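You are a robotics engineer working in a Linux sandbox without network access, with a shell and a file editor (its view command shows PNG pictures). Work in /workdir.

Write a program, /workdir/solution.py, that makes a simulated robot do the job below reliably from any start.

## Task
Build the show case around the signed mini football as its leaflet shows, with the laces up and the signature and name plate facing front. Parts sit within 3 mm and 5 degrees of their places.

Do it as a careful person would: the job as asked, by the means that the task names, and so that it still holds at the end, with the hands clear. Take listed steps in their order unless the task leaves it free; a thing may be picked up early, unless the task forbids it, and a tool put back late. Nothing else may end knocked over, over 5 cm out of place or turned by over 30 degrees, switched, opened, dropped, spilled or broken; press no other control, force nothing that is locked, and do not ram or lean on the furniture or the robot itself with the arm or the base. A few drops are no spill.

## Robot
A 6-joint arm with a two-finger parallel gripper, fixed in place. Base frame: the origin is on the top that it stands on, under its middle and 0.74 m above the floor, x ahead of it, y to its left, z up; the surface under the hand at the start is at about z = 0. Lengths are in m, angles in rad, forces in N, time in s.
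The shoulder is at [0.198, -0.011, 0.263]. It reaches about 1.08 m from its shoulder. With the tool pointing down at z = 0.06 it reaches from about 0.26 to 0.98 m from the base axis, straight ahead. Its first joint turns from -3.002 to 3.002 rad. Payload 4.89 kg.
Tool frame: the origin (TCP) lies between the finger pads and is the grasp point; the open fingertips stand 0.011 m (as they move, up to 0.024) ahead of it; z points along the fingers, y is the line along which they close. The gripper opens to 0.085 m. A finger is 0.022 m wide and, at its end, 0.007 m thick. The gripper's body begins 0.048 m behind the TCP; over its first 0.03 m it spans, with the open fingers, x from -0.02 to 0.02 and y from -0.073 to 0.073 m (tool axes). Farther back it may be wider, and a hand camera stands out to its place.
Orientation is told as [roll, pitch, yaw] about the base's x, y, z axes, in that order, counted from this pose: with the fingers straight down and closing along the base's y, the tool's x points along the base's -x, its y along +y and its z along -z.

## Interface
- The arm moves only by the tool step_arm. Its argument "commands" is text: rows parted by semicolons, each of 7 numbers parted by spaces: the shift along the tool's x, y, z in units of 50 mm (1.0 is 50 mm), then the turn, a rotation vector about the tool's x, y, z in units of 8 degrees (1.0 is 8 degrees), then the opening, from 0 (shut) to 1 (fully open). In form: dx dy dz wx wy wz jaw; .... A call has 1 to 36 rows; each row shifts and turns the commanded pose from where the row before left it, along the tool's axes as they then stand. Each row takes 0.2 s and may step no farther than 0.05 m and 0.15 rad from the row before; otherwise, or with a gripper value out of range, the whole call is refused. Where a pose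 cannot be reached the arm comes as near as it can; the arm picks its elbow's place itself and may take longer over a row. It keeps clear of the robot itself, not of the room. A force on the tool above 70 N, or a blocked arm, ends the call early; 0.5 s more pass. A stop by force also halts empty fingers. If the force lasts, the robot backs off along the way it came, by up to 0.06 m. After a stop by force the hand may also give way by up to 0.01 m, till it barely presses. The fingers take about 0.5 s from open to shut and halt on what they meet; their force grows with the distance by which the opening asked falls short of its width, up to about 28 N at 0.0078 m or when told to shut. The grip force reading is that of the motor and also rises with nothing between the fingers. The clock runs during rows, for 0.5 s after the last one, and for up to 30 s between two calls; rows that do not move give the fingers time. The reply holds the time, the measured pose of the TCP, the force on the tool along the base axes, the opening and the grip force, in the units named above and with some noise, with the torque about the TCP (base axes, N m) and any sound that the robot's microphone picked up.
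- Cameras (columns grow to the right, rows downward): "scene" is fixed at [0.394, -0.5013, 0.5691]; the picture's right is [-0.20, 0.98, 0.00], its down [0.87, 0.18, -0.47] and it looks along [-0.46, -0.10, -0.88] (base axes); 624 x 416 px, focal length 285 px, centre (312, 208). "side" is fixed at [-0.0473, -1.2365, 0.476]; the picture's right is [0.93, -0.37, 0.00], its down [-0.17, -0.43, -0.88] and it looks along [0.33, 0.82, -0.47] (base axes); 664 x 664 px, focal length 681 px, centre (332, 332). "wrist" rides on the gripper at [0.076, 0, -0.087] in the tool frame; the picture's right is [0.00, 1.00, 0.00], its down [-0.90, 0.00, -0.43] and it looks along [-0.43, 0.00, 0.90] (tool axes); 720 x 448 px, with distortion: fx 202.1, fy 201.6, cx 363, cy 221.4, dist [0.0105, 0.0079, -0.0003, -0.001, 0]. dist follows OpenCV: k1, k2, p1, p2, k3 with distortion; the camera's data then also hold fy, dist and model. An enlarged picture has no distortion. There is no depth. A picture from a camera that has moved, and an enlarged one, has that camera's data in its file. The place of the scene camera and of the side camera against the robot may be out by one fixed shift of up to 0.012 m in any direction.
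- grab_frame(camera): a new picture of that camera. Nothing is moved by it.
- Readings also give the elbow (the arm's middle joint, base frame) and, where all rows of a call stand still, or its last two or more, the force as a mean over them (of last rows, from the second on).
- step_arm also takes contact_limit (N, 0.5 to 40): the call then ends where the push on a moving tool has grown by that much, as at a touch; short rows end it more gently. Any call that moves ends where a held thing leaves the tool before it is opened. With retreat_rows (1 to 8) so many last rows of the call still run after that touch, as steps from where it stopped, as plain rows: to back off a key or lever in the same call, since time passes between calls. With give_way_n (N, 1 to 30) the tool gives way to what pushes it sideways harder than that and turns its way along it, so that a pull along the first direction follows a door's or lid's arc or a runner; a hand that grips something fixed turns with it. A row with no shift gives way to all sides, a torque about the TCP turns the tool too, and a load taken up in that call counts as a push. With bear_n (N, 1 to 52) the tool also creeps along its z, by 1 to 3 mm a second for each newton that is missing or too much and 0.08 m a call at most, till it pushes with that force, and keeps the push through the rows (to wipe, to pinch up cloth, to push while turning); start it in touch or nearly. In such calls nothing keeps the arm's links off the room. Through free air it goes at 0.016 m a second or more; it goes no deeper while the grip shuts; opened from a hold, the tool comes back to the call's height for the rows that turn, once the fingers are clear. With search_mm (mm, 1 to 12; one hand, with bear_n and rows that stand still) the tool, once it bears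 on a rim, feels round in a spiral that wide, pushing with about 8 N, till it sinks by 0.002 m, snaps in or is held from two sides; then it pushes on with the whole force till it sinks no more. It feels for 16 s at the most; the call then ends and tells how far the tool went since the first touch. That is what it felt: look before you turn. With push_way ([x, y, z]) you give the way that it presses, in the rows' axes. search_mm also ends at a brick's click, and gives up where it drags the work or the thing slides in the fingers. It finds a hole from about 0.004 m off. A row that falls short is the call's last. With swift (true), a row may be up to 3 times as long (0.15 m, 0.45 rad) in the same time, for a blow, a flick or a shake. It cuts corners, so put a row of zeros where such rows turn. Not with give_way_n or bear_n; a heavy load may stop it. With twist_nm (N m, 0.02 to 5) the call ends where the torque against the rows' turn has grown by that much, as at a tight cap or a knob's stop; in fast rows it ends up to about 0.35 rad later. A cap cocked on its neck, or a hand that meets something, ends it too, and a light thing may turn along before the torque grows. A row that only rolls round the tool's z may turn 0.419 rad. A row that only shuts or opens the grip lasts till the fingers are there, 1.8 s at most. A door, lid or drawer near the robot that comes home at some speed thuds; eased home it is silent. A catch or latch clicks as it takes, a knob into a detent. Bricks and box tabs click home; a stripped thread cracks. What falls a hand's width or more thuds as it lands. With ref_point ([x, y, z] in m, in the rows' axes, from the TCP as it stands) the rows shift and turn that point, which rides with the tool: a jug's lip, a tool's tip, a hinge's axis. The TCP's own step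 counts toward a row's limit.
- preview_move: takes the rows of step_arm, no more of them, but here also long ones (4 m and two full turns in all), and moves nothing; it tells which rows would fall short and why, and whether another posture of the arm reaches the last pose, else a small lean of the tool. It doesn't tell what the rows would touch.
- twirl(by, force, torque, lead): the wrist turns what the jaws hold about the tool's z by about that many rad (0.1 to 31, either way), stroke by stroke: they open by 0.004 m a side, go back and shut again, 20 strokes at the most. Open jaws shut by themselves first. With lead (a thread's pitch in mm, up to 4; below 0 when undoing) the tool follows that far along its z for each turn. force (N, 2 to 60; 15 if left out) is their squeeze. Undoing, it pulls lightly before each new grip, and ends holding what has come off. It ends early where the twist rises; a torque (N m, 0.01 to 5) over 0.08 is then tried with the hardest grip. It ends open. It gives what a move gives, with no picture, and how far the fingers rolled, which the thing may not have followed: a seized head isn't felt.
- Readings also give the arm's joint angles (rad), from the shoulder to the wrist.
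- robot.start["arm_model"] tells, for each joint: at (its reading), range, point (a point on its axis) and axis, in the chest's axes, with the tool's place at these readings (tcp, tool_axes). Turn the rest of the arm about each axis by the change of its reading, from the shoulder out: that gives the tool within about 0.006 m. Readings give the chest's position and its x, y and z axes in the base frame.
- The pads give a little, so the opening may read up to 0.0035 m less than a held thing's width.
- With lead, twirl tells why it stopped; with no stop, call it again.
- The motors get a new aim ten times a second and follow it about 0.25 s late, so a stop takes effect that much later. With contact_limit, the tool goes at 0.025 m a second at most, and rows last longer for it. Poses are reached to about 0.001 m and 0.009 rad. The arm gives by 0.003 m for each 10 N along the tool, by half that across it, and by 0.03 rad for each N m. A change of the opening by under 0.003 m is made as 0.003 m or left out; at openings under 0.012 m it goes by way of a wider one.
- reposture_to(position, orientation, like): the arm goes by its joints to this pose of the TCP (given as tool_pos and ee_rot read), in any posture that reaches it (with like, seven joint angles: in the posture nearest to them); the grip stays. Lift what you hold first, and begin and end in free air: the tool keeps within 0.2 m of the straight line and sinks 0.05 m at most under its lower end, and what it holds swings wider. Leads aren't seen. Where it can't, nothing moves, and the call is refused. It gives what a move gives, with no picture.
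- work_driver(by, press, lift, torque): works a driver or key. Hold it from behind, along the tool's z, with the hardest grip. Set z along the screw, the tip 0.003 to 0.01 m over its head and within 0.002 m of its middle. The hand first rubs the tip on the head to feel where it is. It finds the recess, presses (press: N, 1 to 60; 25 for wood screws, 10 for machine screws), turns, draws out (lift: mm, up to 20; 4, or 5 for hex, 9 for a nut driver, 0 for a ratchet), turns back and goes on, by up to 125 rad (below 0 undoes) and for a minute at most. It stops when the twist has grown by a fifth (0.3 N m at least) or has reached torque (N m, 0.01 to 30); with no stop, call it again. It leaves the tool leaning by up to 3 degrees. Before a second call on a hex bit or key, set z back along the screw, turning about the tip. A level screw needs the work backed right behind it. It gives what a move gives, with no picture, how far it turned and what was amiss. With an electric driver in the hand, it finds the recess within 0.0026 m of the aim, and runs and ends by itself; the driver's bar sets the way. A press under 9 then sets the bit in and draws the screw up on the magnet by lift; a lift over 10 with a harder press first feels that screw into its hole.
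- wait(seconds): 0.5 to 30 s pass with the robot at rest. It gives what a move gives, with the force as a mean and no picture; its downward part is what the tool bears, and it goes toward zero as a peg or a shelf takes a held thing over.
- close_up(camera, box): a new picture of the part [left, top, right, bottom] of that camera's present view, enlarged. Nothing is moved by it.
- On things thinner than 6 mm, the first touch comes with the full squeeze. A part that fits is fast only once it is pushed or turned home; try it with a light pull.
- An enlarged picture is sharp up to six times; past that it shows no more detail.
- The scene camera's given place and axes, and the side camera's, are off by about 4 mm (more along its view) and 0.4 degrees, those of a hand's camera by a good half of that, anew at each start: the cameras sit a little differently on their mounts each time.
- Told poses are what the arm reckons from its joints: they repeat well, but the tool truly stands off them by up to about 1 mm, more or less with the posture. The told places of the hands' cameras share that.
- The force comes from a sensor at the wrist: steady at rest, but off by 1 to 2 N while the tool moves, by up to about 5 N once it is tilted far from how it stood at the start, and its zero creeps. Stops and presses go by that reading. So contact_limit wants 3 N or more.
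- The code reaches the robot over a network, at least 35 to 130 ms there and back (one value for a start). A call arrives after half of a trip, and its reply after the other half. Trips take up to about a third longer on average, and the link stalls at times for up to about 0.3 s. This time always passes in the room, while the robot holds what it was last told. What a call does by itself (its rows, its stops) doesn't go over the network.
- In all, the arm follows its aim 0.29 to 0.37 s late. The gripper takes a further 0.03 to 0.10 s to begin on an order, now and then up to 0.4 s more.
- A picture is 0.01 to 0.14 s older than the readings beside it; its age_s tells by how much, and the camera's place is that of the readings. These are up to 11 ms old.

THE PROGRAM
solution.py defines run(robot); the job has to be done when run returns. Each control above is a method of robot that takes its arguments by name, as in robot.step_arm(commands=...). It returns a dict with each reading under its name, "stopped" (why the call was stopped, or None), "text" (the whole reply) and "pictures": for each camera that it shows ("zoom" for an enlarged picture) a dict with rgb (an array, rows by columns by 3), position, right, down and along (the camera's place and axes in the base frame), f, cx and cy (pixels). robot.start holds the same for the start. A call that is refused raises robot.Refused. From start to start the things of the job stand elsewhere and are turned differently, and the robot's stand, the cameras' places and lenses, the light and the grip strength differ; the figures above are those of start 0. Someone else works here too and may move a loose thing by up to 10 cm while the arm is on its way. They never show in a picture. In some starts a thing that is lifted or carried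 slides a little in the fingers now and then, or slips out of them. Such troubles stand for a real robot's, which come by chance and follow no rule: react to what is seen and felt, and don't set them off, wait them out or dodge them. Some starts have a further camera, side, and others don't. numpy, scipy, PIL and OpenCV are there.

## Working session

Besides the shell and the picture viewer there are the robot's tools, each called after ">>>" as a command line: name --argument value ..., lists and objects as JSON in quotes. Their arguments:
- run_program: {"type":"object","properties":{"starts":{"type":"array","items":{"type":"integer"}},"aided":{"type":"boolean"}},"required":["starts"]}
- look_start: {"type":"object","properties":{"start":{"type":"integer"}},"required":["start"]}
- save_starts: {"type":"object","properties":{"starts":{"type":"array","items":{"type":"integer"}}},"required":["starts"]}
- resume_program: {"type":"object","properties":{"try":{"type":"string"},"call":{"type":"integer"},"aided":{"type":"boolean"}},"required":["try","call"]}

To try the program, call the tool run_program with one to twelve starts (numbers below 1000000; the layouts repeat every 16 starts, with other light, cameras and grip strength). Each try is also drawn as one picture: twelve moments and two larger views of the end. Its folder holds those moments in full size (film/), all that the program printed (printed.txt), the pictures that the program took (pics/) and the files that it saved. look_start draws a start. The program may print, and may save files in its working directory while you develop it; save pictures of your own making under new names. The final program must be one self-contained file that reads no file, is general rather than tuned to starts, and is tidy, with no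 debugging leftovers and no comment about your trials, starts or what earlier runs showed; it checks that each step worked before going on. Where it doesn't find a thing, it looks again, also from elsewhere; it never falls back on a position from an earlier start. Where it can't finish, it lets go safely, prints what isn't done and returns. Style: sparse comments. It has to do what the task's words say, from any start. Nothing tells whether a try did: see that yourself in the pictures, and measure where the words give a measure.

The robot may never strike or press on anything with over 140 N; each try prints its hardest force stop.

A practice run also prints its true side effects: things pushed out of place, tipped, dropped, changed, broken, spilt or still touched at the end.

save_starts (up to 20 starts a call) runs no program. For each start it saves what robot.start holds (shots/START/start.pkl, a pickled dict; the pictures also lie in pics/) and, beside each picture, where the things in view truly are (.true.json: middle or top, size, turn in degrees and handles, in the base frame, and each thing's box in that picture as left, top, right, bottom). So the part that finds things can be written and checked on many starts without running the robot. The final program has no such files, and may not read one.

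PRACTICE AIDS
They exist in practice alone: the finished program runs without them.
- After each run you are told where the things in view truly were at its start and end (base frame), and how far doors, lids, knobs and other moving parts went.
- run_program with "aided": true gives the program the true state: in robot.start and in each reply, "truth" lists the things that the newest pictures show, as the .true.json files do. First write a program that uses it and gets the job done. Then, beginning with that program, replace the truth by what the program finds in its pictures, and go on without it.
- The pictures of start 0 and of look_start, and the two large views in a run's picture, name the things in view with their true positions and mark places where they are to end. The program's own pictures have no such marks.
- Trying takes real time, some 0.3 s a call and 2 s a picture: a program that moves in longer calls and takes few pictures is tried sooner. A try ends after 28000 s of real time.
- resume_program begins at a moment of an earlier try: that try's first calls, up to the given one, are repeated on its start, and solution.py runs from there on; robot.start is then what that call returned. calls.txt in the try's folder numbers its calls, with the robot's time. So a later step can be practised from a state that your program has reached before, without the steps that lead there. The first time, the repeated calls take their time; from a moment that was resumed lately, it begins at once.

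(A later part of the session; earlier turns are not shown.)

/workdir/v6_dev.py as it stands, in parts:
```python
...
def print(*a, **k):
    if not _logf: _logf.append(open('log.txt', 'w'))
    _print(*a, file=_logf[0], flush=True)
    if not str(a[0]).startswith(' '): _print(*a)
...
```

```bash
cd /workdir; cat src/d_arm.py src/e_eyes.py src/f_find.py; cat dev_hook.py
```

```text
# ---------------------------------------------------------------- the arm

DOWN = np.diag([-1.0, 1.0, -1.0, 1.0])
SHOULDER = np.array([0.06, 0.0, 0.263])
FULL_OPENING = 0.085
TRAVEL_Z = 0.21
STAND = [box((-100, 0, 84), (255, 215, 19))]


def fingertip(width):
    """How far the fingertips stand ahead of the TCP."""
    return math.sqrt(0.0575 ** 2 - (width / 2 - 0.0057) ** 2) - 0.033


def fingers(width):
    tip, inner = fingertip(width) / MM, width / 2 / MM
    steps = ((0, 6, 11, 9), (6, 14, 11, 14), (14, 26, 12, 21), (26, 45, 14, 32), (45, 72, 20, 45))
    return [box((0, side * (inner + thick / 2), tip - (low + high) / 2), (broad, thick / 2, (high - low) / 2))
            for side in (-1, 1) for low, high, broad, thick in steps]


PALM = [box((0, side * 39, -63), (20, 34, 15)) for side in (-1, 1)]
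WRIST = [box((0, 0, -140), (45, 60, 62)), box((78, 0, -98), (26, 26, 26))]


def joints(T):
    """The first and the last joint's angles at a tool pose, and how far the arm is from folding up."""
    wrist = T[:3, 3] - 0.2421 * T[:3, 2] - SHOULDER
    radius = math.hypot(wrist[0], wrist[1])
    pan = math.atan2(wrist[1], wrist[0]) - math.asin(min(1, 0.1333 / radius))
    ahead = np.array([math.cos(pan), math.sin(pan), 0])
    link = unit(np.cross(np.cross(Z, ahead), T[:3, 2]))
    roll = math.atan2(T[:3, 2] @ np.cross(link, T[:3, 0]), link @ T[:3, 0])
    wrist = wrist + 0.0997 * link
    return pan, roll, min(math.hypot(wrist @ ahead, wrist[2]) - 0.155, radius - 0.2)


def within_limits(T):
    pan, roll, room = joints(T)
    return abs(roll) < 3.0 and room > 0


def swing(A, B):
    """The turn about the vertical from one tool pose to another that keeps the last joint in its range."""
    (pan_a, roll_a, _), (pan_b, roll_b, _) = joints(A), joints(B)
    return wrap(pan_b - pan_a) - (roll_b - roll_a)


def line(A, B, step, turn):
    """Poses from A to B, at most a step and a turn apart."""
    about = swing(A, B)
    rest = turn_of(inv(A) @ pose(turn=-about * Z) @ B)
    way = B[:3, 3] - A[:3, 3]
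    n = max(1, math.ceil(max(np.linalg.norm(way) / step, (abs(about) + np.linalg.norm(rest)) / turn)))
    poses = []
    for s in np.arange(1, n + 1) / n:
        T = pose(turn=s * about * Z) @ A @ pose(turn=s * rest)
        T[:3, 3] = A[:3, 3] + s * way
        poses.append(T)
    return poses


def route(A, B):
    """Waypoints from A to B over everything on the table; the hand turns and climbs only well away from the robot."""
    ends, height = [], max(TRAVEL_Z, A[2, 3], B[2, 3])
    for T in (A, B):
        up = shifted(T, max(0.0, TRAVEL_Z - T[2, 3]) * Z)
        out = (up[:3, 3] - SHOULDER) * (1, 1, 0)
        away = shifted(up, max(0.0, 0.36 - np.linalg.norm(out)) * unit(out))
        away[0, 3] = max(away[0, 3], 0.12)
        ends.append([up, away, shifted(away, (height - away[2, 3]) * Z)])
    if gap(A, B)[1] < 0.05 and gap(A, B)[0] < 0.15:
        return [shifted(T, (height - T[2, 3]) * Z) for T in (A, B)] + [B]
    return [*ends[0], *ends[1][::-1], B]


class Arm:
    def __init__(self, robot):
        self.robot, self.jaw = robot, 1.0
        self.dice = np.random.default_rng(0)
        self.read(robot.start)

    def read(self, reply):
        self.pose = pose(reply["tool_pos"], Rotation.from_euler("xyz", reply["ee_rot"]).as_rotvec()) @ DOWN
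        self.force, self.width = np.array(reply["ft_force"]), reply["grip_width"]

    def rows(self, waypoints, step, turn):
        rows, here = [], self.pose
        for goal in waypoints:
            if max(gap(here, goal)) > 1e-5:
                for T in line(here, goal, step, turn):
                    move = inv(here) @ T
                    rows.append([*move[:3, 3] / 0.05, *turn_of(move) / math.radians(8), self.jaw])
                    here = T
        return rows

    @staticmethod
    def text(rows):
        return "; ".join(" ".join(f"{v:.5f}" for v in row) for row in rows)

    def can_follow(self, waypoints):
        rows = self.rows(waypoints, 0.5, 0.8)
        try:
            return not rows or "every row is in reach" in self.robot.preview_move(commands=self.text(rows))["text"]
        except self.robot.Refused:
            return False

    def follow(self, waypoints, step=0.04, rest=1, **limits):
        """Moves through the waypoints and gives the reason if the arm was stopped."""
        rows = self.rows(waypoints, step, 0.14) + [[0] * 6 + [self.jaw]] * rest
        for k in range(0, len(rows), 36):
            reply = self.robot.step_arm(commands=self.text(rows[k:k + 36]), **limits)
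            self.read(reply)
            if reply["stopped"]:
                return reply["stopped"]
        return None

    def go(self, *waypoints, step=0.04):
        stopped = self.follow(waypoints, step, rest=2)
        if stopped or gap(self.pose, waypoints[-1])[0] > 6 * MM:
            raise Trouble(f"the arm did not get there ({stopped or 'out of reach'})")

    def travel(self, goal):
        self.go(*route(self.pose, goal))

    def come_forward(self):
        """Swings the arm on its first joint until it is well clear of the camera mast behind it."""
        turn = pose(SHOULDER) @ pose(turn=math.copysign(0.1, -self.pose[1, 3]) * Z) @ pose(-SHOULDER)
        waypoints = [self.pose]
        while waypoints[-1][0, 3] < 0.12:
            waypoints.append(turn @ waypoints[-1])
        if len(waypoints) > 1 and self.can_follow(waypoints):
            self.go(*waypoints)

    def grip(self, width):
        self.jaw = float(np.clip(width / FULL_OPENING, 0, 1))
        self.follow([], rest=3)

    def settle(self, goal, points, tolerance):
        """Comes to the goal again and again until the given tool points are right, seen from above.

        The motors take no change under about a millimetre, so each approach ends a little differently.
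        Tells whether the hand stayed free.
        """
        wanted, unloaded, turns, shifts = apply(goal, points), self.force, 0, 0
        for attempt in range(24):
            off = (apply(self.pose, points) - wanted) * (1, 1, 0)
            tilt = turn_of(goal @ inv(self.pose))
            slack = 1 + attempt / 16
            if np.linalg.norm(off, axis=1).max() < tolerance * slack and np.linalg.norm(tilt) < 6e-3:
                break
            aim, kick = self.pose.copy(), np.zeros(3)
            if np.linalg.norm(tilt) > 16 * tolerance * slack:
                turns, shifts = turns + 1, 0
                aim[:3, :3] = pose(turn=tilt / min(turns, 2))[:3, :3] @ aim[:3, :3]
                kick = 0.02 * unit(self.dice.normal(size=3))
            shifts += 1
            aim = shifted(aim, (wanted - apply(aim, points)).mean(0) / min(shifts, 2))
            away = 2.5 * MM * unit(self.dice.normal(size=3) * (1, 1, 0)) + 1.5 * MM * Z
            if self.follow([shifted(aim @ pose(turn=kick), away), aim]) or np.linalg.norm(self.force - unloaded) > 2.5:
                return False
        return True

    def feel_down(self, distance, limit):
        """Goes down in short steps; tells whether something bore the hand up before the distance was done."""
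        unloaded, steps = self.force[2], max(1, math.ceil(distance / (1.3 * MM)))
        for _ in range(steps):
            if self.follow([shifted(self.pose, -distance / steps * Z)], rest=0) or self.force[2] - unloaded > limit:
                return True
        return False


# ---------------------------------------------------------------- the hand camera

VIEW_Z = 0.39


class Camera:
    def __init__(self, robot, arm):
        self.robot, self.arm = robot, arm
        picture = robot.start["pictures"]["wrist"]
        self.size = np.array(picture["rgb"].shape[1::-1])
        self.focal = np.array([picture["f"], picture.get("fy", picture["f"])])
        self.centre = np.array([picture["cx"], picture["cy"]])
        self.distortion = picture.get("dist", [0, 0])[:2]
        self.on_tool = inv(arm.pose) @ View(picture).told
        self.mount, self.gains = np.eye(4), np.ones(3)

    def pixels(self, T, points):
        local = apply(inv(T @ self.on_tool), points)
        ray = local[:, :2] / np.maximum(local[:, 2:], 0.02)
        square = np.minimum(dot(ray, ray), 5)[:, None]
        return self.centre + self.focal * ray * (1 + self.distortion[0] * square + self.distortion[1] * square ** 2)

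    def would_show(self, T, points):
        uv = self.pixels(T, points)
        blocked = hidden(points, (T @ self.on_tool)[:3, 3], moved(T, fingers(self.arm.width) + PALM) + STAND)
        return ((uv > 4) & (uv < self.size - 4)).all(1) & ~blocked

    def shoot(self, points):
        """An enlarged picture of the given points."""
        uv = self.pixels(self.arm.pose, points)
        low, high = np.clip(uv.min(0) - 4, 0, self.size), np.clip(uv.max(0) + 4, 0, self.size)
        half = self.size / 2 * np.clip(((high - low) / self.size).max(), 1 / 6, 1)
        middle = np.clip((low + high) / 2, half, self.size - half)
        reply = self.robot.close_up(camera="wrist", box=[int(v) for v in (*middle - half, *middle + half)])
        hand = moved(self.arm.pose, fingers(self.arm.width + 3 * MM) + PALM)
        return View(reply["pictures"]["zoom"], self.gains, self.mount, hand + STAND)

    def look_from(self, eye, points, facing=None):
        """Takes the camera to about the given place, turned as little as may be, and shoots the points."""
        options = []
        outward = unit((eye - SHOULDER) * (1, 1, 0))
        for turn, out in itertools.product(np.radians(np.arange(0, 360, 15)), (0, 0.04, 0.08, 0.14, 0.2)):
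            T = pose(turn=(yaw_of(self.arm.pose @ DOWN) + turn) * Z) @ DOWN
            T = shifted(T, eye + out * outward - (T @ self.on_tool)[:3, 3])
            if within_limits(T):
                turned = abs(swing(self.arm.pose, T)) if facing is None else 4 * abs(wrap(yaw_of(T @ DOWN) - facing))
                options.append((turned + 30 * out - 40 * self.would_show(T, points).mean(), T))
        for _, T in sorted(options, key=lambda option: option[0])[:20]:
            waypoints = route(self.arm.pose, T)
            if self.arm.can_follow(waypoints):
                self.arm.go(*waypoints)
                return self.shoot(points)
        raise NoViewpoint("no place to look from")

    def scan(self, middles, half):
        """Views down on squares of the table, as far as they can be had."""
        views = []
        for middle in middles:
            grid = np.array(list(itertools.product((-half, 0, half), (-half, 0, half), (0, 0.06))))
            with contextlib.suppress(NoViewpoint):
                views.append(self.look_from(np.r_[middle[:2], max(VIEW_Z, 1.9 * half)], np.r_[middle[:2], 0] + grid))
        if not views:
            raise NoViewpoint("no place to look from")
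        return views

    def balance(self, views):
        """Sets the colour gains so that the table, the commonest dull colour, is a middle grey."""
        colours = np.vstack([cv2.blur(view.rgb, (5, 5))[::4, ::4].reshape(-1, 3) for view in views])
        red, blue, light = hues(colours)
        tint, centre = np.c_[red, blue], np.zeros(2)
        for width in (0.3, 0.2, 0.12, 0.08):
            near = (np.linalg.norm(tint - centre, axis=1) < width) & (light > np.percentile(light, 35))
            if near.sum() < 50:
                return
            centre = np.median(tint[near], axis=0)
        change = 125 / np.median(colours[near], axis=0)
        self.gains = self.gains * change
        for view in views:
            view.rgb *= change

    def calibrate(self, T, poses, views):
        """Finds how the camera really sits from poses of one level thing; gives that thing's true pose."""
        noise = np.r_[[0.3 * MM] * 3, 0.0015, 0.0015, 0.0005]
        prior = np.r_[[3 * MM] * 3, [0.003] * 3, 1, 1, 1e-5, 0.002, 0.002, 1]

        def misfit(p):
            mount, thing = pose(p[:3], p[3:6]), T @ pose(p[6:9], p[9:])
            errors = [inv(thing) @ view.told @ mount @ inv(view.frame) @ P for P, view in zip(poses, views)]
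            return np.hstack([np.r_[E[:3, 3], turn_of(E)] / noise for E in errors] + [p / prior])

        p = least_squares(misfit, np.zeros(12), loss="soft_l1", f_scale=2, x_scale=MM).x
        self.mount = pose(p[:3], p[3:6])
        return T @ pose(p[6:9], p[9:])


# ---------------------------------------------------------------- finding parts

def overhead(view, points):
    """How well a view looks down on the points."""
    sharp = (view.f / view.eye[2]) ** 2 * unit(view.eye - points)[:, 2] ** 8
    return sharp * (view.frames(points) & ~hidden(points, view.eye, STAND))


def plan_view(shape, views, xs, ys):
    """How well the colour at each place of a grid suits the part, over its levels and all views."""
    total, weights = 0.0, 1e-9
    for view in views:
        like = shape.colour(cv2.GaussianBlur(view.rgb, (0, 0), 0.7)).astype(np.float32)
        for level in shape.levels:
            points = np.stack(np.meshgrid(xs, ys, [level]), -1).reshape(-1, 3)
            weight = overhead(view, points).reshape(len(ys), -1)
            total = total + weight * view.sample(view.project(points).reshape(len(ys), -1, 2), like)
            weights = weights + weight
    return (total / weights).astype(np.float32)


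def candidates(shape, views, low, high, count):
    """Poses within the area where the part's colour fills its outline, seen from above, and stops there."""
    cell = float(np.clip(shape.half[:2].min() / 12, 1.5 * MM, 5 * MM))
    xs, ys = (np.arange(a, b, cell) for a, b in zip(low, high))
    plan = plan_view(shape, views, xs, ys)
    band, size = max(3 * cell, 5 * MM), np.linalg.norm(shape.half[:2])
    steps = np.arange(-math.ceil((size + 3 * band) / cell), math.ceil((size + 3 * band) / cell) + 1) * cell
    patch = np.stack(np.meshgrid(steps, steps, [0.0]), -1).reshape(-1, 3)
    columns = [(B, half + Z) for B, half in shape.opaque]

    def contrast(within, without):
        return cv2.filter2D(plan, -1, (within / within.sum() - without / without.sum()).reshape(len(steps), -1))

    period = math.tau / max(2, len(shape.turns))
    best, yaws = np.zeros_like(plan), np.zeros_like(plan)
    for yaw in np.linspace(0, period, math.ceil(period * size / cell / 1.5), endpoint=False):
        local = apply(pose(turn=-yaw * Z), patch)
        score = contrast(inside(local, columns), inside(local, columns, band + cell) & ~inside(local, columns, cell))
        if shape.half[0] > 10 * shape.half[1]:
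            strip = np.abs(local[:, 1]) < shape.half[1]
            for beyond in (local[:, 0] - shape.half[0], -local[:, 0] - shape.half[0]):
                end = contrast(*(strip & (np.abs(beyond + side * 1.5 * band) < 1.3 * band) for side in (1, -1)))
                score = np.minimum(score, 0.3 * score + end)
        yaws[score > best] = yaw
        best = np.maximum(best, score)

    found = []
    for _ in range(count):
        _, score, _, (i, j) = cv2.minMaxLoc(best)
        T = flat(xs[i], ys[j], shape.rest, yaws[j, i])
        if score > 0.15:
            found.append((score, T))
        taken = apply(T, np.c_[signs(2), np.zeros(4)] * np.maximum(shape.half, 15 * MM))[[0, 1, 3, 2], :2]
        cv2.fillConvexPoly(best, np.rint((taken - low) / cell).astype(np.int32), 0)
    return found


def search(shape, views, low, high, count, best=3):
    """The likeliest poses of a part, checked against its edges in the best few views, the best first."""
    found = []
    for score, T in candidates(shape, views, low, high, count):
        ranked = sorted(views, key=lambda v: -overhead(v, apply(T, signs(3) * shape.half)).sum())
        turns = {BASE: (0, math.pi), POST: (-0.5, 0, 0.5)}.get(shape, [0])
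        P, share = best_of(fit(looks_at(shape, ranked[:best]), T @ pose(turn=turn * Z), [.006, .006, .001, .02, .003, .3],
                               [.005, .005, 0, 0, 0, min(.3, .004 / shape.half[0])], reaches=ROUGH) for turn in turns)
        found.append((share * score, flat(*P[:2, 3], shape.rest, yaw_of(P))))
    return sorted(found, key=lambda item: -item[0])


def writing(shape, T, views):
    """How much fine pattern the part's front shows; None where no view sees that side."""
    for view in views:
        if apply(inv(T), view.eye)[1] < -0.08:
            patch = apply(T, shape.flank(*np.meshgrid(np.linspace(-1, 1, 120), np.linspace(-1, 1, 40))))
            shade = np.log(cv2.GaussianBlur(view.sample(view.project(patch))[..., 1], (0, 0), 0.7) + 10)
            return np.abs(shade - cv2.blur(shade, (15, 15))).mean()
    return None


# ---- practice only
import pickle, traceback, os, inspect as _i, time as _time
np.set_printoptions(precision=2, suppress=True, linewidth=200)
def show(T): return f"{np.round(T[:3,3]*1e3,1)} {np.round(np.degrees(Rotation.from_matrix(T[:3,:3]).as_euler('xyz')),1)}"
_print = print
_logf = []
def print(*a, **k):
    if not _logf: _logf.append(open('log.txt', 'w'))
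    _print(*a, file=_logf[0], flush=True)
    if not str(a[0]).startswith(' '): _print(*a)
DEV = dict(truth={}, fits=[], calls=0, job=None, searches=[], log=[], held=[], lines=[])
def _v(v): return dict(id=v.id, frame=v.frame, cover=v.cover, gains=DEV['job'].camera.gains)
_fit = fit
def fit(looks, T, prior, spans=None, frame=None, reaches=FINE):
    k = dict(reaches=reaches)
    R, share = _fit(looks, T, prior, spans, frame, **k)
    if not looks: return R, share
    shape = looks[0][0]; views = [l[2] for l in looks if l[0] is shape]
    who = [f.function for f in _i.stack(0)[1:7] if f.function not in ('measure', '<lambda>', '<genexpr>', 'best_of', '<listcomp>')][0]
    if who != 'search':
        F = T if frame is None else frame
        tr = [t for t in DEV['truth'].get(DEV['calls'], []) if 'centre' in t and np.linalg.norm(np.array(t['centre']) - R[:3, 3]) < .02 and shape.name.split()[-1] in t['name'] and 'board' not in t['name']]
        if who == 'measure_held': DEV['held'].append(share)
        (DEV['lines'].append if who == 'measure_held' else print)(f"  fit{len(DEV['fits'])} c{DEV['calls']} {who} {shape.name} {share:.2f} by {show(inv(F) @ R @ inv(T) @ F)} -> {show(R)}" + (
              f" ERR {np.round((R[:3,3]-tr[0]['centre']) * 1e3,1)} yaw {tr[0]['yaw']} tilt {tr[0].get('tilt')}" if tr else ''))
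        DEV['fits'].append(dict(shape=shape.name, T0=T, T=R, share=share, prior=prior, spans=spans, frame=frame, who=who, k=k, views=[_v(v) for v in views]))
    return R, share
_search = search
def search(shape, views, low, high, count, *a, **k):
    r = _search(shape, views, low, high, count, *a, **k)
    print(f"  search{len(DEV['searches'])} c{DEV['calls']} {shape.name}", [(round(float(q), 2), *[round(float(x) * 1e3) for x in T[:2, 3]]) for q, T in r[:7]])
    DEV['searches'].append(dict(shape=shape.name, views=[_v(v) for v in views], low=low, high=high, count=count, found=r))
    return r
_vinit = View.__init__
def _init(self, picture, *a, **k):
    _vinit(self, picture, *a, **k); self.id = DEV['calls']
View.__init__ = _init
class Spy:
    def __init__(s, robot): s.r = robot; s.start = robot.start; s.Refused = robot.Refused
    def __getattr__(s, name):
        def call(**k):
            DEV['calls'] += 1
            try: r = getattr(s.r, name)(**k)
            except s.Refused as e: print('  REFUSED', DEV['calls'], name, str(e)[:200]); raise
            if r.get('stopped'): print('  STOP', DEV['calls'], r['stopped'], r.get('ft_force'), r.get('tool_pos'))
            if name == 'preview_move' and 'every row is in reach' not in r['text']: print('  PREVIEW', DEV['calls'], r['text'][:300].replace('\n', ' | '))
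            if r.get('truth'): DEV['truth'][DEV['calls']] = r['truth']
            if name == 'step_arm':
                DEV['log'].append((DEV['calls'], k, {a: r.get(a) for a in ('clock','tool_pos','ee_rot','ft_force','torque','grip_width','gripper_force','stopped','joint angles')}))
                for line in r['text'].splitlines():
                    if line.split(':')[0] not in ('clock','tool_pos','ee_rot','ft_force','torque','grip_width','gripper_force','joint angles','elbow','chest position','chest axes','joints allow a turn about the tool\'s z of') and 'mean' not in line: print('  TEXT', DEV['calls'], line[:200])
            return r
        return call
_settle = Arm.settle
def settle(self, goal, points, tolerance):
    n = DEV['calls']; r = _settle(self, goal, points, tolerance)
    off = (apply(self.pose, points) - apply(goal, points))
    print(f"  settle {r} {DEV['calls']-n} calls, off {np.round(off.mean(0)*1e3,2)} max {np.linalg.norm(off[:,:2],axis=1).max()*1e3:.2f} tilt {np.round(turn_of(goal@inv(self.pose))*1e3,1)}")
    return r
Arm.settle = settle
_feel = Arm.feel_down
def feel(self, distance, limit):
    z = self.pose[2, 3]; n = len(DEV['log']); r = _feel(self, distance, limit); h = DEV['job'].hold
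    print(f"  feel c{DEV['calls']} {distance*1e3:.1f} -> {r} went {(z-self.pose[2,3])*1e3:.1f}", [tuple(l[2]['ft_force']) for l in DEV['log'][n-1:]][-3:],
          'rel', show(inv(DEV['job'].bench.base.pose @ h.place) @ self.pose @ h.in_hand) if h else '')
    return r
Arm.feel_down = feel
_grip = Arm.grip
def grip(self, width):
    _grip(self, width); print(f"  grip c{DEV['calls']} {width*1e3:.1f} -> {self.width*1e3:.1f}", DEV['log'][-1][2]['gripper_force'], self.force, 'tool', show(self.pose @ DOWN), 't', DEV['log'][-1][2]['clock'])
Arm.grip = grip
_mh = Job.measure_held
def measure_held(self, *a, **k):
    DEV['held'], DEV['lines'] = [], []; before = self.arm.pose @ self.hold.in_hand; part = self.hold.part
    try: _mh(self, *a, **k)
    finally:
        n = len(DEV['held']); k = [i for i in range(n) if DEV['fits'][i - n]['T'] is part.pose]
        if k: print(DEV['lines'][k[0]], 'slid %.1f' % ((before - part.pose)[2, 3] * 1e3), k[0], np.round(DEV['held'], 2))
Job.measure_held = measure_held
_jinit = Job.__init__
def jinit(self, robot): DEV['job'] = self; _jinit(self, robot)
Job.__init__ = jinit
_run = run
def run(robot):
    try: _run(Spy(robot))
    except Exception: print(traceback.format_exc())
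    finally:
        try: DEV['end'] = [t for c in ('wrist', 'scene') for t in robot.grab_frame(camera=c).get('truth', [])]
        except Exception: pass
        DEV['mount'] = DEV['job'].camera.mount
        pickle.dump({k: v for k, v in DEV.items() if k != 'job'}, open('dev.pkl', 'wb'))
        print(' mount', show(DEV['job'].camera.mount), 'gains', DEV['job'].camera.gains, 'calls', DEV['calls'])
```

```bash
cd /workdir; ls runs | tail -30; ls runs/*025*38* | head -30; cat lg; cat sm.py
```

```text
018_start8
018_start9
019_start13
019_start14
019_start15
019_start33
019_start34
019_start35
019_start36
019_start38
019_start39
019_start41
019_start42
019_start44
021_start13
022_start13
023_start7
024_start12
025_start14
025_start15
025_start33
025_start34
025_start35
025_start36
025_start38
025_start39
025_start41
025_start42
025_start43
025_start44
calls.txt
dev.pkl
film
film.png
log.txt
pics
printed.txt
solution.py
#!/bin/bash
grep -v "PREVIEW\|<genexpr>" /workdir/runs/$1/log.txt | sed 's/  */ /g; s/\[ /[/g' | cut -c1-${2:-200}
from data import *
PL={}
for s in STEPS: PL.setdefault(s.shape,[]).append(s.place)
for d in sorted(glob.glob('/workdir/runs/'+sys.argv[1]),key=lambda d:(d.split('_start')[0],int(d.split('start')[1]))):
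    out=[]; 
    for l in open(d+'/log.txt'):
        w=l.replace('[',' ').replace(']',' ').split()
        if not w: continue
        if w[0].startswith('fit') and w[2]=='take': name=''.join(x[0] for x in w[3:w.index('by')-1]) if w[w.index('by')-2]=='pane' else w[w.index('by')-2][:4]
        if w[0]=='grip' and w[2]=='0.0': out.append(' '+name)
        if w[0]=='settle': out.append('.')
        if 'measure_held' in l and 'slid' in l:
            i=w.index('by'); v=[float(x) for x in w[i+1:i+7]]; sl=float(w[w.index('slid')+1])
            if abs(sl)>1.8 or abs(v[4])>1.5: out.append(f"({sl:.0f}"+(f"/{v[4]:.0f}d" if abs(v[4])>1.5 else '')+')')
        if 'STOP' in l: out.append(f"[OUT z{float(w[-1])*1e3:.0f}]" if 'left the tool' in l else '[stop]')
        if l.startswith('trying again') and 'left the tool' not in l: out.append('<'+l[14:].strip()[:40]+'>')
        if l.startswith(('stopped','Traceback')): out.append(' !!'+l.strip()[:60])
    D=pickle.load(open(d+'/dev.pkl','rb')); E=[]
    for t in D.get('end',[]):
        if t['name'] in NAMES and not any(u['name']==t['name'] and math.dist(u['centre'],t['centre'])<.005 for u in E): E.append(t)
    res=''
    b=[t for t in E if NAMES[t['name']] is BASE]
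    if b:
        B=flat(*b[0]['centre'],math.radians(b[0]['yaw'])); worst=[]
        for t in E:
            sh=NAMES[t['name']]
            if sh in PL:
                per=360/len(sh.turns) if sh not in (BALL,PLATE) else 360
                e=min((np.linalg.norm((B@P)[:3,3]-t['centre'])*1e3,abs((t['yaw']-math.degrees(yaw_of(B@P))+per/2)%per-per/2)) for P in PL[sh])
                worst.append((max(e[0]/3,e[1]/5,t.get('tilt',0)/5),sh.name,e,t.get('tilt',0)))
        w=max(worst); res=f"n={len(worst)} worst {w[1]} {w[2][0]:.1f}mm {w[2][1]:.0f}deg tilt {w[3]}"+(' FAIL' if w[0]>1 else '')
    print(os.path.basename(d),D['calls'],res,'\n   ',''.join(out))
```

```bash
cd /workdir; ./lg 025_start38 220 | head -60; ls runs/025_start38/pics | head -80 | tr '\n' ' '; ls runs/025_start38/film
```

```text
 search0 c9 base [(0.89, 232, -404), (0.09, 223, -488)]
 fit0 c12 calibrate base 0.97 by [-0.4 0.6 2. ] [0. -0. 0.] -> [232.4 -403.4 13. ] [0. -0. -97.2] ERR [-0.6 -0.4 2. ] yaw -97.0 tilt 0
 fit1 c15 calibrate base 0.83 by [-0.4 -0.1 2.1] [-0.2 0.1 0.1] -> [232.4 -403. 13.1] [-0.2 0.1 -97.2] ERR [-0.6 0. 2.1] yaw -97.0 tilt 0
 fit2 c18 calibrate base 0.93 by [0.4 0.7 1.9] [-0.1 -0. -0.1] -> [233. -403.4 12.9] [-0.1 -0. -97.2] ERR [0. -0.4 1.9] yaw -97.0 tilt 0
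 fit3 c22 calibrate base 0.97 by [0.2 -0.7 1.7] [-0.2 -0.6 0.1] -> [232.3 -403.6 12.7] [-0.2 -0.6 -97.1] ERR [-0.7 -0.6 1.7] yaw -97.0 tilt 0
 fit4 c25 calibrate base 0.91 by [-0.5 0.7 2.1] [-0. 0.1 -0.1] -> [233. -403.2 13.1] [-0. 0.1 -97.3] ERR [0. -0.2 2.1] yaw -97.0 tilt 0
 fit5 c28 calibrate base 1.00 by [0.1 -0.1 2.3] [-0.2 -0.1 0. ] -> [232.9 -403.3 13.3] [-0.2 -0.1 -97.2] ERR [-0.1 -0.3 2.3] yaw -97.0 tilt 0
 search1 c28 board [(0.66, 275, -646), (0.45, 275, -155), (0.1, 275, -777), (0.09, 403, -156)]
 search2 c34 cradle [(0.56, 81, -232), (0.06, 86, -254), (0.06, 55, -242), (0.03, 111, -220), (0.02, 197, 33), (0.01, 187, 54), (0.01, 164, 57)]
 search3 c34 football [(0.4, 347, -230), (0.07, 453, -995), (0.03, 482, -1012), (0.02, 343, 149), (0.02, 264, -368), (0.02, 309, 144)]
 search4 c34 lid [(0.3, 223, -103), (0.14, 97, -89), (0.11, 318, -231), (0.09, 463, -221), (0.09, 352, -119), (0.07, 240, -377), (0.04, 382, -411)]
 search5 c34 long pane [(0.42, 365, -581), (0.39, 250, -583), (0.09, 309, -600), (0.07, 189, -600)]
 search6 c34 short pane [(0.51, 309, -583), (0.42, 189, -583), (0.25, 250, -575), (0.23, 364, -567), (0.2, 365, -598), (0.08, 250, -611), (0.04, 251, 132)]
 search7 c34 post [(0.56, 326, -685), (0.39, 326, -747), (0.38, 225, -747), (0.33, 225, -685), (0.2, 302, -583), (0.2, 303, -615), (0.19, 240, -685)]
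 search8 c34 name plate [(0.67, 345, -94), (0.43, 199, -591), (0.25, 258, -570), (0.15, 408, 93), (0.13, 471, 120), (0.13, 414, 70), (0.08, 342, 48)]
 fit6 c57 inspect cradle 0.99 by [-0.1 1. -5.5] [0. -0.1 -0.2] -> [80.6 -231.3 7.5] [0. -0.1 20.4] ERR [-0.4 0.7 -0.5] yaw 20.0 tilt 0
 fit7 c60 take cradle 0.00 by [-0.9 -2.5 -1.2] [-0. -0. 0.] -> [80.6 -234. 6.4] [0. -0.1 20.4]
trying again: the cradle is not where it was
 search9 c70 cradle []
 search10 c70 lid [(0.33, 94, -123), (0.19, 240, -119), (0.06, 229, -248), (0.02, 94, -185)]
 search11 c79 cradle [(0.01, 189, 55)]
 search12 c79 football [(0.35, 346, -230), (0.08, 458, -989), (0.04, 460, -955), (0.02, 257, -370), (0.02, 337, 143), (0.01, 285, 151)]
 search13 c79 lid [(0.32, 222, -104), (0.13, 93, -155), (0.08, 243, -401), (0.06, 352, -120), (0.06, 317, -213), (0.05, 461, -212), (0.04, 384, -403)]
 search14 c79 long pane [(0.48, 249, -583), (0.41, 364, -584), (0.08, 187, -598), (0.07, 306, -570)]
 search15 c79 short pane [(0.46, 189, -583), (0.39, 306, -584), (0.32, 249, -565), (0.26, 365, -567), (0.19, 366, -602)]
 search16 c79 post [(0.39, 225, -747), (0.35, 325, -686), (0.33, 225, -685), (0.3, 326, -744), (0.21, 105, -161), (0.21, 161, -172), (0.2, 252, -527)]
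 search17 c79 name plate [(0.49, 344, -96), (0.37, 199, -574), (0.28, 284, -142), (0.28, 259, -555), (0.18, 388, 59), (0.14, 352, 53), (0.13, 469, 119)]
 search18 c116 cradle [(0.2, 723, -1023), (0.19, 723, -49), (0.13, 722, -681), (0.13, 723, -1000), (0.11, 723, -954), (0.11, 723, -843), (0.1, 723, -931)]
 search19 c116 football [(0.42, 347, -230), (0.06, 444, -934), (0.05, 452, -900), (0.03, 475, -964), (0.02, 374, -244), (0.02, 461, -995), (0.01, 323, 137)]
 search20 c116 lid [(0.28, 222, -103), (0.12, 96, -86), (0.06, 320, -584), (0.05, 465, -585), (0.04, 614, 32), (0.02, 669, 154), (0.01, 203, 133)]
 search21 c116 long pane [(0.38, 363, -583), (0.36, 248, -583), (0.07, 573, 228), (0.04, 307, -567), (0.03, 655, -706), (0.02, 723, -969), (0.01, 709, -955)]
 search22 c116 short pane [(0.32, 190, -584), (0.24, 305, -583), (0.23, 362, -575), (0.22, 248, -566), (0.15, 248, -601), (0.1, 364, -600), (0.07, 573, 221)]
 search23 c116 post [(0.34, 133, 121), (0.33, 224, -748), (0.32, -223, -1021), (0.31, 224, -685), (0.3, 133, 87), (0.3, 128, 246), (0.24, 320, -748)]
 search24 c116 name plate [(0.42, 344, -95), (0.31, 373, -584), (0.27, 374, -551), (0.18, 399, 63), (0.13, 317, -595), (0.12, 374, 191), (0.1, 458, 192)]
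stopped: no cradle is to be seen; not built in: cradle, football, name plate, post, post, post, post, short pane, short pane, long pane, long pane, lid
 mount [0. -0.8 1.8] [0. -0. -0.1] gains [0.98 1.06 1.21] calls 117
000_scene.json 000_scene.png 000_side.json 000_side.png 000_wrist.json 000_wrist.png 003_zoom.json 003_zoom.png 007_zoom.json 007_zoom.png 010_zoom.json 010_zoom.png 014_zoom.json 014_zoom.png 018_zoom.json 018_zoom.png 021_zoom.json 021_zoom.png 026_zoom.json 026_zoom.png 029_zoom.json 029_zoom.png 033_zoom.json 033_zoom.png 037_zoom.json 037_zoom.png 040_zoom.json 040_zoom.png 044_zoom.json 044_zoom.png 069_zoom.json 069_zoom.png 077_zoom.json 077_zoom.png 081_zoom.json 081_zoom.png 084_zoom.json 084_zoom.png 088_zoom.json 088_zoom.png 091_zoom.json 091_zoom.png 095_zoom.json 095_zoom.png 099_zoom.json 099_zoom.png 124_zoom.json 124_zoom.png 128_zoom.json 128_zoom.png 131_zoom.json 131_zoom.png 134_wrist.json 134_wrist.png 135_scene.json 135_scene.png 00_0s.png
01_11s.png
02_18s.png
03_38s.png
04_68s.png
05_73s.png
06_88s.png
07_94s.png
08_121s.png
09_139s.png
10_169s.png
11_169s.png
```

View /workdir/runs/025_start38/film.png

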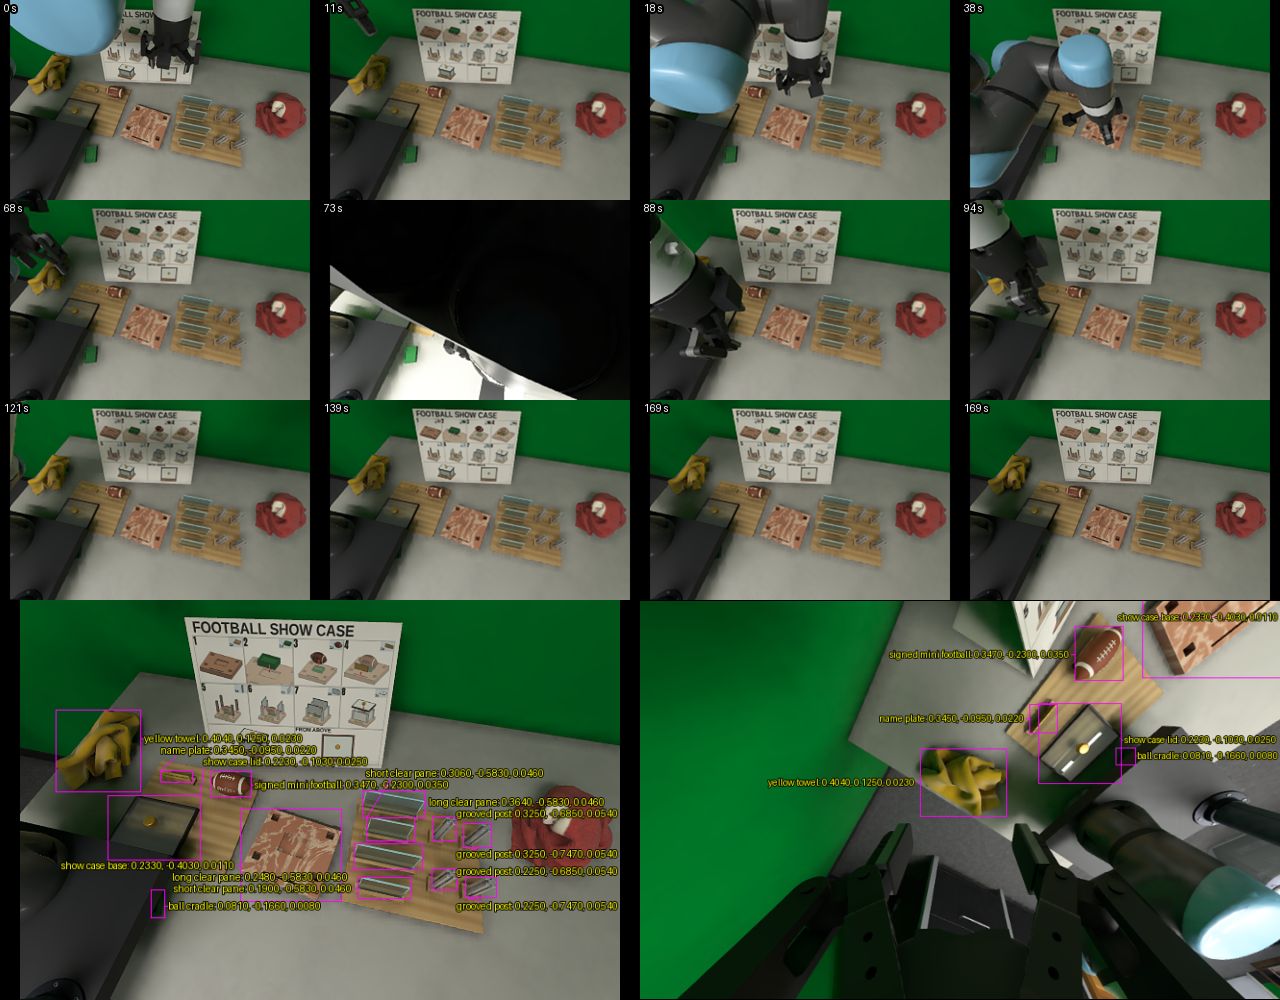

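```bash
cd /workdir; python3 -c "
from PIL import Image
a=Image.open('runs/025_start38/pics/000_side.png');b=Image.open('runs/025_start38/pics/135_scene.png');c=Image.open('runs/025_start38/pics/124_zoom.png');d=Image.open('runs/025_start38/pics/128_zoom.png')
print(a.size,b.size)
W=Image.new('RGB',(1440,1150));W.paste(a,(0,0));W.paste(b,(720,0));W.paste(c,(0,680));W.paste(d,(720,680));W.save('pics/m.png')"; cat runs/025_start38/pics/000_side.json runs/025_start38/pics/135_scene.json | tr -d ' \n' | cut -c1-900
```

```text
(664, 664) (624, 416)
{"position":[0.0215,-1.2069,0.4217],"right":[0.9676,-0.2524,0.0],"down":[-0.0881,-0.3377,-0.9371],"along":[0.2365,0.9068,-0.349],"f":795.4,"cx":332.0,"cy":332.0,"age_s":0.05}{"position":[0.0565,-0.4986,0.5693],"right":[0.2168,-0.9762,0.0],"down":[-0.8472,-0.1881,-0.4969],"along":[0.4851,0.1077,-0.8678],"f":293.5,"cx":312.0,"cy":208.0,"age_s":0.025}
```

View /workdir/pics/m.png

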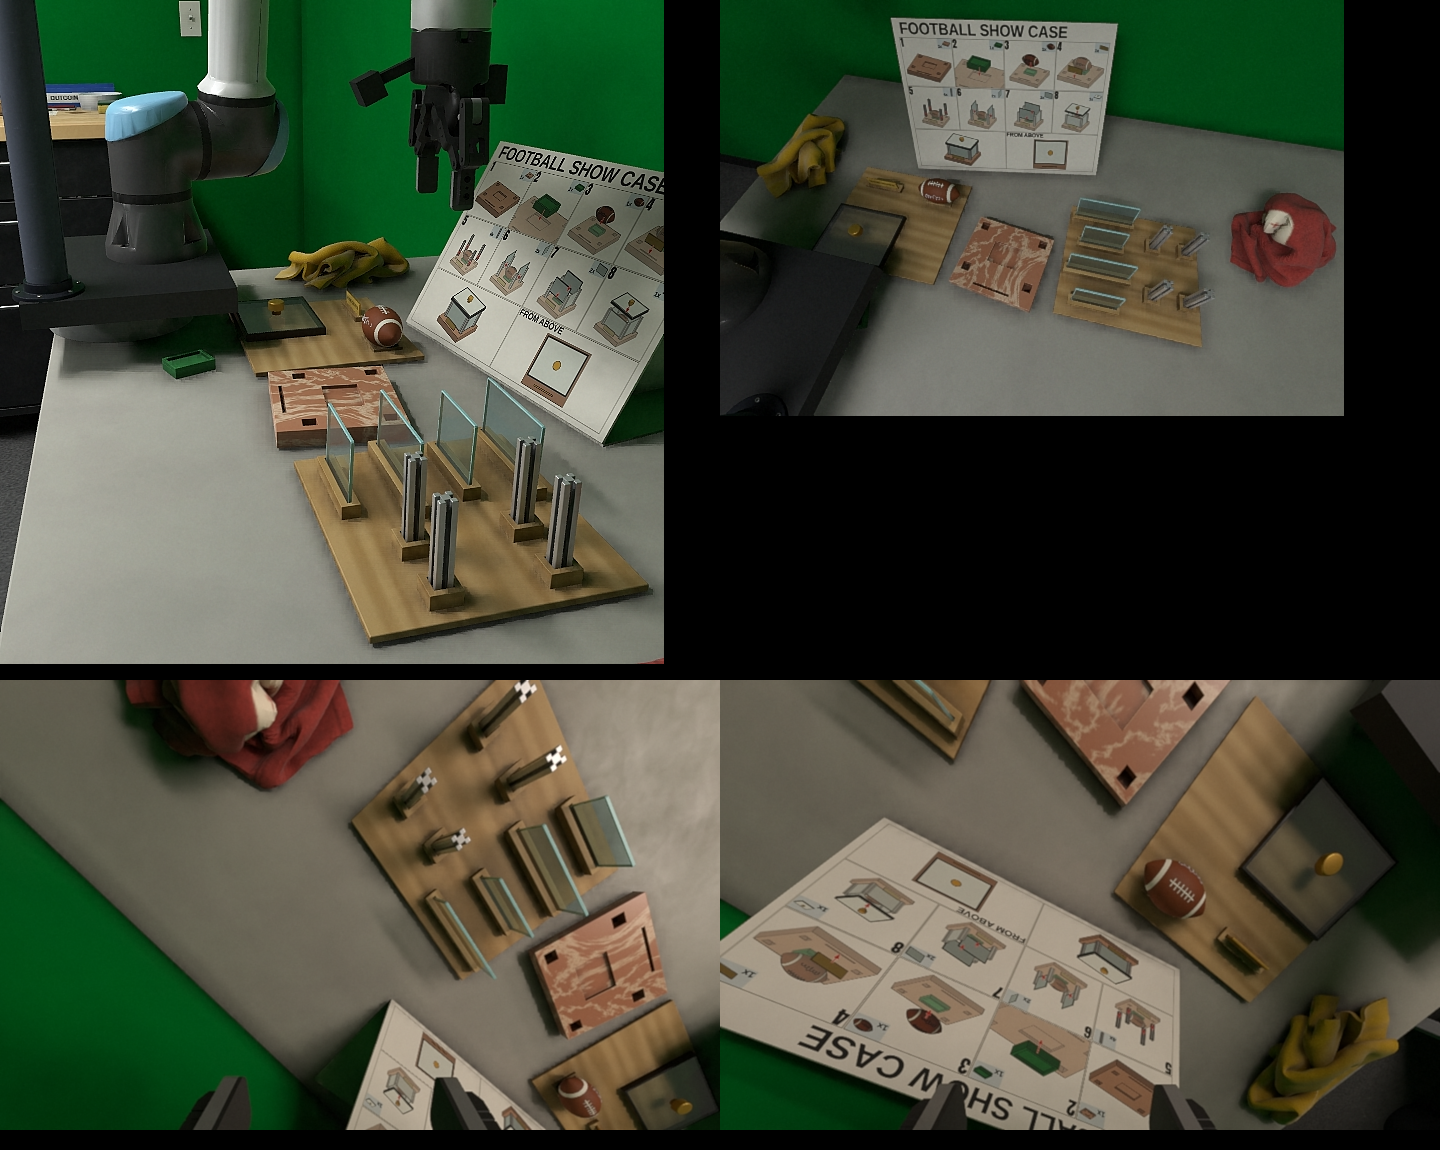

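```bash
cd /workdir; for s in 15 43; do ./lg 025_start$s 200 | grep -n -B6 -A14 "missed the lid" | grep -v search; echo; done; grep -h "take lid" -A1 runs/025*/log.txt | sed 's/  */ /g; s/\[ /[/g' | cut -c1-150 | grep grip
```

```text
155- fit146 c595 measure_base base 0.77 by [0.1 -0. 0.2] [0. 0. 0.1] -> [312. -458.1 11.2] [-0.1 -0.1 81.2] ERR [-0. 0.9 0.2] yaw 81.0 tilt 0
156- fit147 c596 check long pane 0.94 by [-0. -0. -1.4] [0.6 -0.4 -0.1] -> [346.7 -463.6 57.9] [0.5 -0.4 81.1] ERR [-1.3 0.4 -1.1] yaw -99.0 tilt 0
157- fit148 c602 inspect lid 0.80 by [-0.2 0.4 -0.4] [0.1 -0.2 0. ] -> [228.3 -135.5 24.6] [0.1 -0.2 85.4] ERR [-0.7 1.5 -0.4] yaw -95.0 tilt 0
158- fit149 c605 take lid 0.71 by [-0.2 -0.4 -0. ] [0.2 0. -0.1] -> [228.7 -135.7 24.6] [0.4 -0.2 85.4] ERR [-0.3 1.3 -0.4] yaw -95.0 tilt 0
159- grip c607 0.0 -> 0.0 22.8 [1. -0.5 1.4] tool [237.7 -136.4 49.4] [0.2 24.6 -4.4] t 717.3
160- grip c608 10.0 -> 10.0 0.1 [0.4 -0.7 1.7] tool [237. -136.9 49.4] [0.2 24.6 -4.4] t 718.8
161:trying again: the fingers missed the lid
163- fit150 c622 inspect lid 0.81 by [-0.1 -1.5 -1.9] [-0.1 0. -0.1] -> [230.1 -194.7 23.1] [-0.1 0. 85.2] ERR [1.1 1.3 -1.9] yaw -95.0 tilt 0
164- fit151 c625 take lid 0.84 by [-0.1 1.2 1.8] [0.4 -0.1 0.2] -> [228.9 -194.7 24.9] [0.3 -0.1 85.4] ERR [-0.1 1.3 -0.1] yaw -95.0 tilt 0
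165- grip c627 0.0 -> 24.0 27.6 [0. -0.6 1.2] tool [232.6 -194.5 49.9] [0.2 12.2 -4.8] t 747.7
166- STOP 628 stopped in row 6: the held thing left the tool; the commanded pose is now the measured one [-0.1, -0.8, 0.7] [0.2355, -0.1953, 0.0865]
167- TEXT 628 stopped in row 6: the held thing left the tool; the commanded pose is now the measured one
168-trying again: the arm did not get there (stopped in row 6: the held thing left the tool; the commanded pose is now the measured one)
169- grip c629 10.0 -> 10.0 0.0 [0.1 -0.7 0.5] tool [235.5 -195.4 86.4] [0.1 12.2 -4.8] t 750.7
171- fit152 c643 inspect lid 0.86 by [-0.2 -0.1 0.3] [-0.1 -0. -0. ] -> [229.8 -193.1 25.3] [-0.1 -0. 86.5] ERR [-0.2 0.9 0.3] yaw -94.0 tilt 0
172- fit153 c646 take lid 0.84 by [0.1 -0.1 -0.4] [0.3 -0.1 0.1] -> [229.9 -193.1 24.8] [0.2 -0.2 86.6] ERR [-0.1 0.9 -0.2] yaw -94.0 tilt 0
173- grip c648 0.0 -> 24.0 27.9 [0.7 1. 7.8] tool [233.9 -193.9 49.9] [0.2 12. -3.2] t 779.2
174- fit154 c651 measure_held lid 0.98 by [0.3 0.4 0.4] [0.1 -0.1 -0.2] -> [302.5 -456.8 153.1] [-0.4 -0.2 81.2] ERR [0.5 1.2 0.1] yaw -99.0 tilt 1 slid -0.4 0 [0.98 0.98 0.84 0.69]
175- fit158 c652 measure_base base 0.71 by [0.6 -0.5 0. ] [0. 0. -0.] -> [312.5 -457.6 11.2] [-0.1 -0.1 81.2] ERR [0.5 1.4 0.2] yaw 81.0 tilt 0

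155- fit152 c645 measure_base base 0.73 by [-0.1 -0.4 -0.1] [-0. -0. -0.1] -> [239.2 -488.1 11.3] [0. -0. -89.5] ERR [1.2 -0.1 0.3] yaw -90.0 tilt 0
156- fit153 c646 check long pane 0.91 by [1.4 -0.2 -1.4] [-0.6 0.4 -0.1] -> [203.7 -489.8 57.9] [-0.5 0.4 -89.6] ERR [0.7 -0.8 -1.1] yaw 90.0 tilt 0
157- fit154 c652 inspect lid 0.79 by [-0.2 0.2 0.2] [-0.4 -0.1 -0. ] -> [224.2 -203.2 25.2] [-0.4 -0.1 90. ] ERR [1.2 -0.2 0.2] yaw -90.0 tilt 0
158- fit155 c655 take lid 0.74 by [0.1 1. 0.2] [0.1 -0.1 0.1] -> [223.3 -203.1 25.4] [-0.3 -0.2 90.1] ERR [0.3 -0.1 0.4] yaw -90.0 tilt 0
159- grip c657 0.0 -> 0.0 34.5 [-0.1 0.5 0.7] tool [226.4 -203.7 50.6] [0. 11.7 0.3] t 733.8
160- grip c658 10.0 -> 10.0 0.1 [0. 0.4 0.9] tool [226.4 -203.7 50.6] [0. 11.7 0.3] t 735.4
161:trying again: the fingers missed the lid
163- fit156 c671 inspect lid 0.86 by [0.8 -0. 0.1] [0.2 0.1 0.1] -> [229.7 -287.6 25.1] [0.2 0.1 88.3] ERR [0.7 0.4 0.1] yaw -92.0 tilt 0
164- fit157 c674 take lid 0.79 by [-0.2 0.2 0. ] [-0.1 -0. -0. ] -> [229.4 -287.8 25.1] [0.1 0.1 88.3] ERR [0.4 0.2 0.1] yaw -92.0 tilt 0
165- grip c676 0.0 -> 24.0 42.9 [-0.3 0.7 -0.4] tool [229.6 -288.3 48.6] [-0.1 0.1 -1.2] t 760.7
166- fit158 c679 measure_held lid 0.75 by [-0.6 -0.1 0.6] [0.1 -0. 0.1] -> [248. -488.5 154.7] [-0.3 -0.1 90.3] ERR [1. -0.5 -0.3] yaw -90.0 tilt 0 slid -0.6 0 [0.75 0.75 0.69 0.47]
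167- fit162 c680 measure_base base 0.62 by [-0.1 -0.4 -0.1] [-0. -0. -0.] -> [238.8 -488. 11.2] [0. -0. -89.5] ERR [0.8 0. 0.2] yaw -90.0 tilt 0
168- settle True 1 calls, off [0.36 -0.11 0.56] max 0.57 tilt [-2.1 3.9 2.1]
169- feel c690 10.0 -> False went 9.5 [(-0.3, 0.3, -1.4), (-0.6, 0.3, -1.1), (-0.6, 0.3, -1.0)] rel [0.2 -0.3 6.6] [-0.2 -0.1 -0.1]
170- feel c696 16.6 -> True went 6.6 [(-0.2, 0.5, -1.0), (-0.2, 0.6, -0.3), (-0.1, 0.8, 2.4)] rel [0.1 -0.3 -0. ] [-0.2 0.1 -0.1]
171- grip c697 34.0 -> 34.4 0.2 [-0.4 0.7 0.3] tool [249.2 -487.4 126.4] [0. 0.1 1.1] t 785.8
172- fit163 c699 measure_base base 0.61 by [0.1 0.2 -0.2] [0. -0. -0.] -> [239. -488. 11.] [0. -0. -89.6] ERR [1. -0. -0.] yaw -90.0 tilt 0
173- fit164 c700 check lid 0.78 by [0. -0.4 -0.2] [0.2 0.1 -0.1] -> [249.1 -487.9 104.8] [0.2 0.1 90.3] ERR [1.1 0.1 -0.2] yaw -90.0 tilt 0
174-the show case is built
175- mount [2.3 2.7 -1.6] [-0.2 -0.1 -0.1] gains [0.9 0.93 0.99] calls 701

 grip c697 0.0 -> 24.0 20.6 [1. -1.1 -0.1] tool [225.2 -203.7 50.6] [0.3 12.1 0.1] t 734.9
 grip c607 0.0 -> 0.0 22.8 [1. -0.5 1.4] tool [237.7 -136.4 49.4] [0.2 24.6 -4.4] t 717.3
 grip c627 0.0 -> 24.0 27.6 [0. -0.6 1.2] tool [232.6 -194.5 49.9] [0.2 12.2 -4.8] t 747.7
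 grip c648 0.0 -> 24.0 27.9 [0.7 1. 7.8] tool [233.9 -193.9 49.9] [0.2 12. -3.2] t 779.2
 grip c655 0.0 -> 23.6 33.6 [0.1 2.4 0.2] tool [234.4 -150. 49.7] [0.6 24. 7.3] t 794.0
 grip c664 0.0 -> 24.1 35.8 [0.7 -0.8 0.4] tool [227.4 -198.4 49.4] [-0.5 -11.6 -173.6] t 743.9
 grip c689 0.0 -> 24.0 33.2 [-0.3 -0.3 -0.7] tool [232.4 -227.5 48. ] [-0.1 -0.3 -79.3] t 753.6
 grip c597 0.0 -> 24.0 21.9 [2.4 5.1 14.8] tool [234.1 -105.7 49. ] [-0.1 23.7 6.6] t 736.6
 grip c643 0.0 -> 24.1 22.9 [-0.3 0.6 7.7] tool [230.9 -215.7 49.9] [0.4 12.4 3.1] t 711.1
 grip c643 0.0 -> 24.0 29.7 [-0.4 -0.2 0.7] tool [244.6 -160.4 49.7] [0.1 24.1 -93.8] t 741.4
 grip c657 0.0 -> 0.0 34.5 [-0.1 0.5 0.7] tool [226.4 -203.7 50.6] [0. 11.7 0.3] t 733.8
 grip c676 0.0 -> 24.0 42.9 [-0.3 0.7 -0.4] tool [229.6 -288.3 48.6] [-0.1 0.1 -1.2] t 760.7
 grip c663 0.0 -> 23.6 40.7 [0.6 -0.2 1.2] tool [241.7 -152. 50.8] [0.4 24.4 5.7] t 800.0
```

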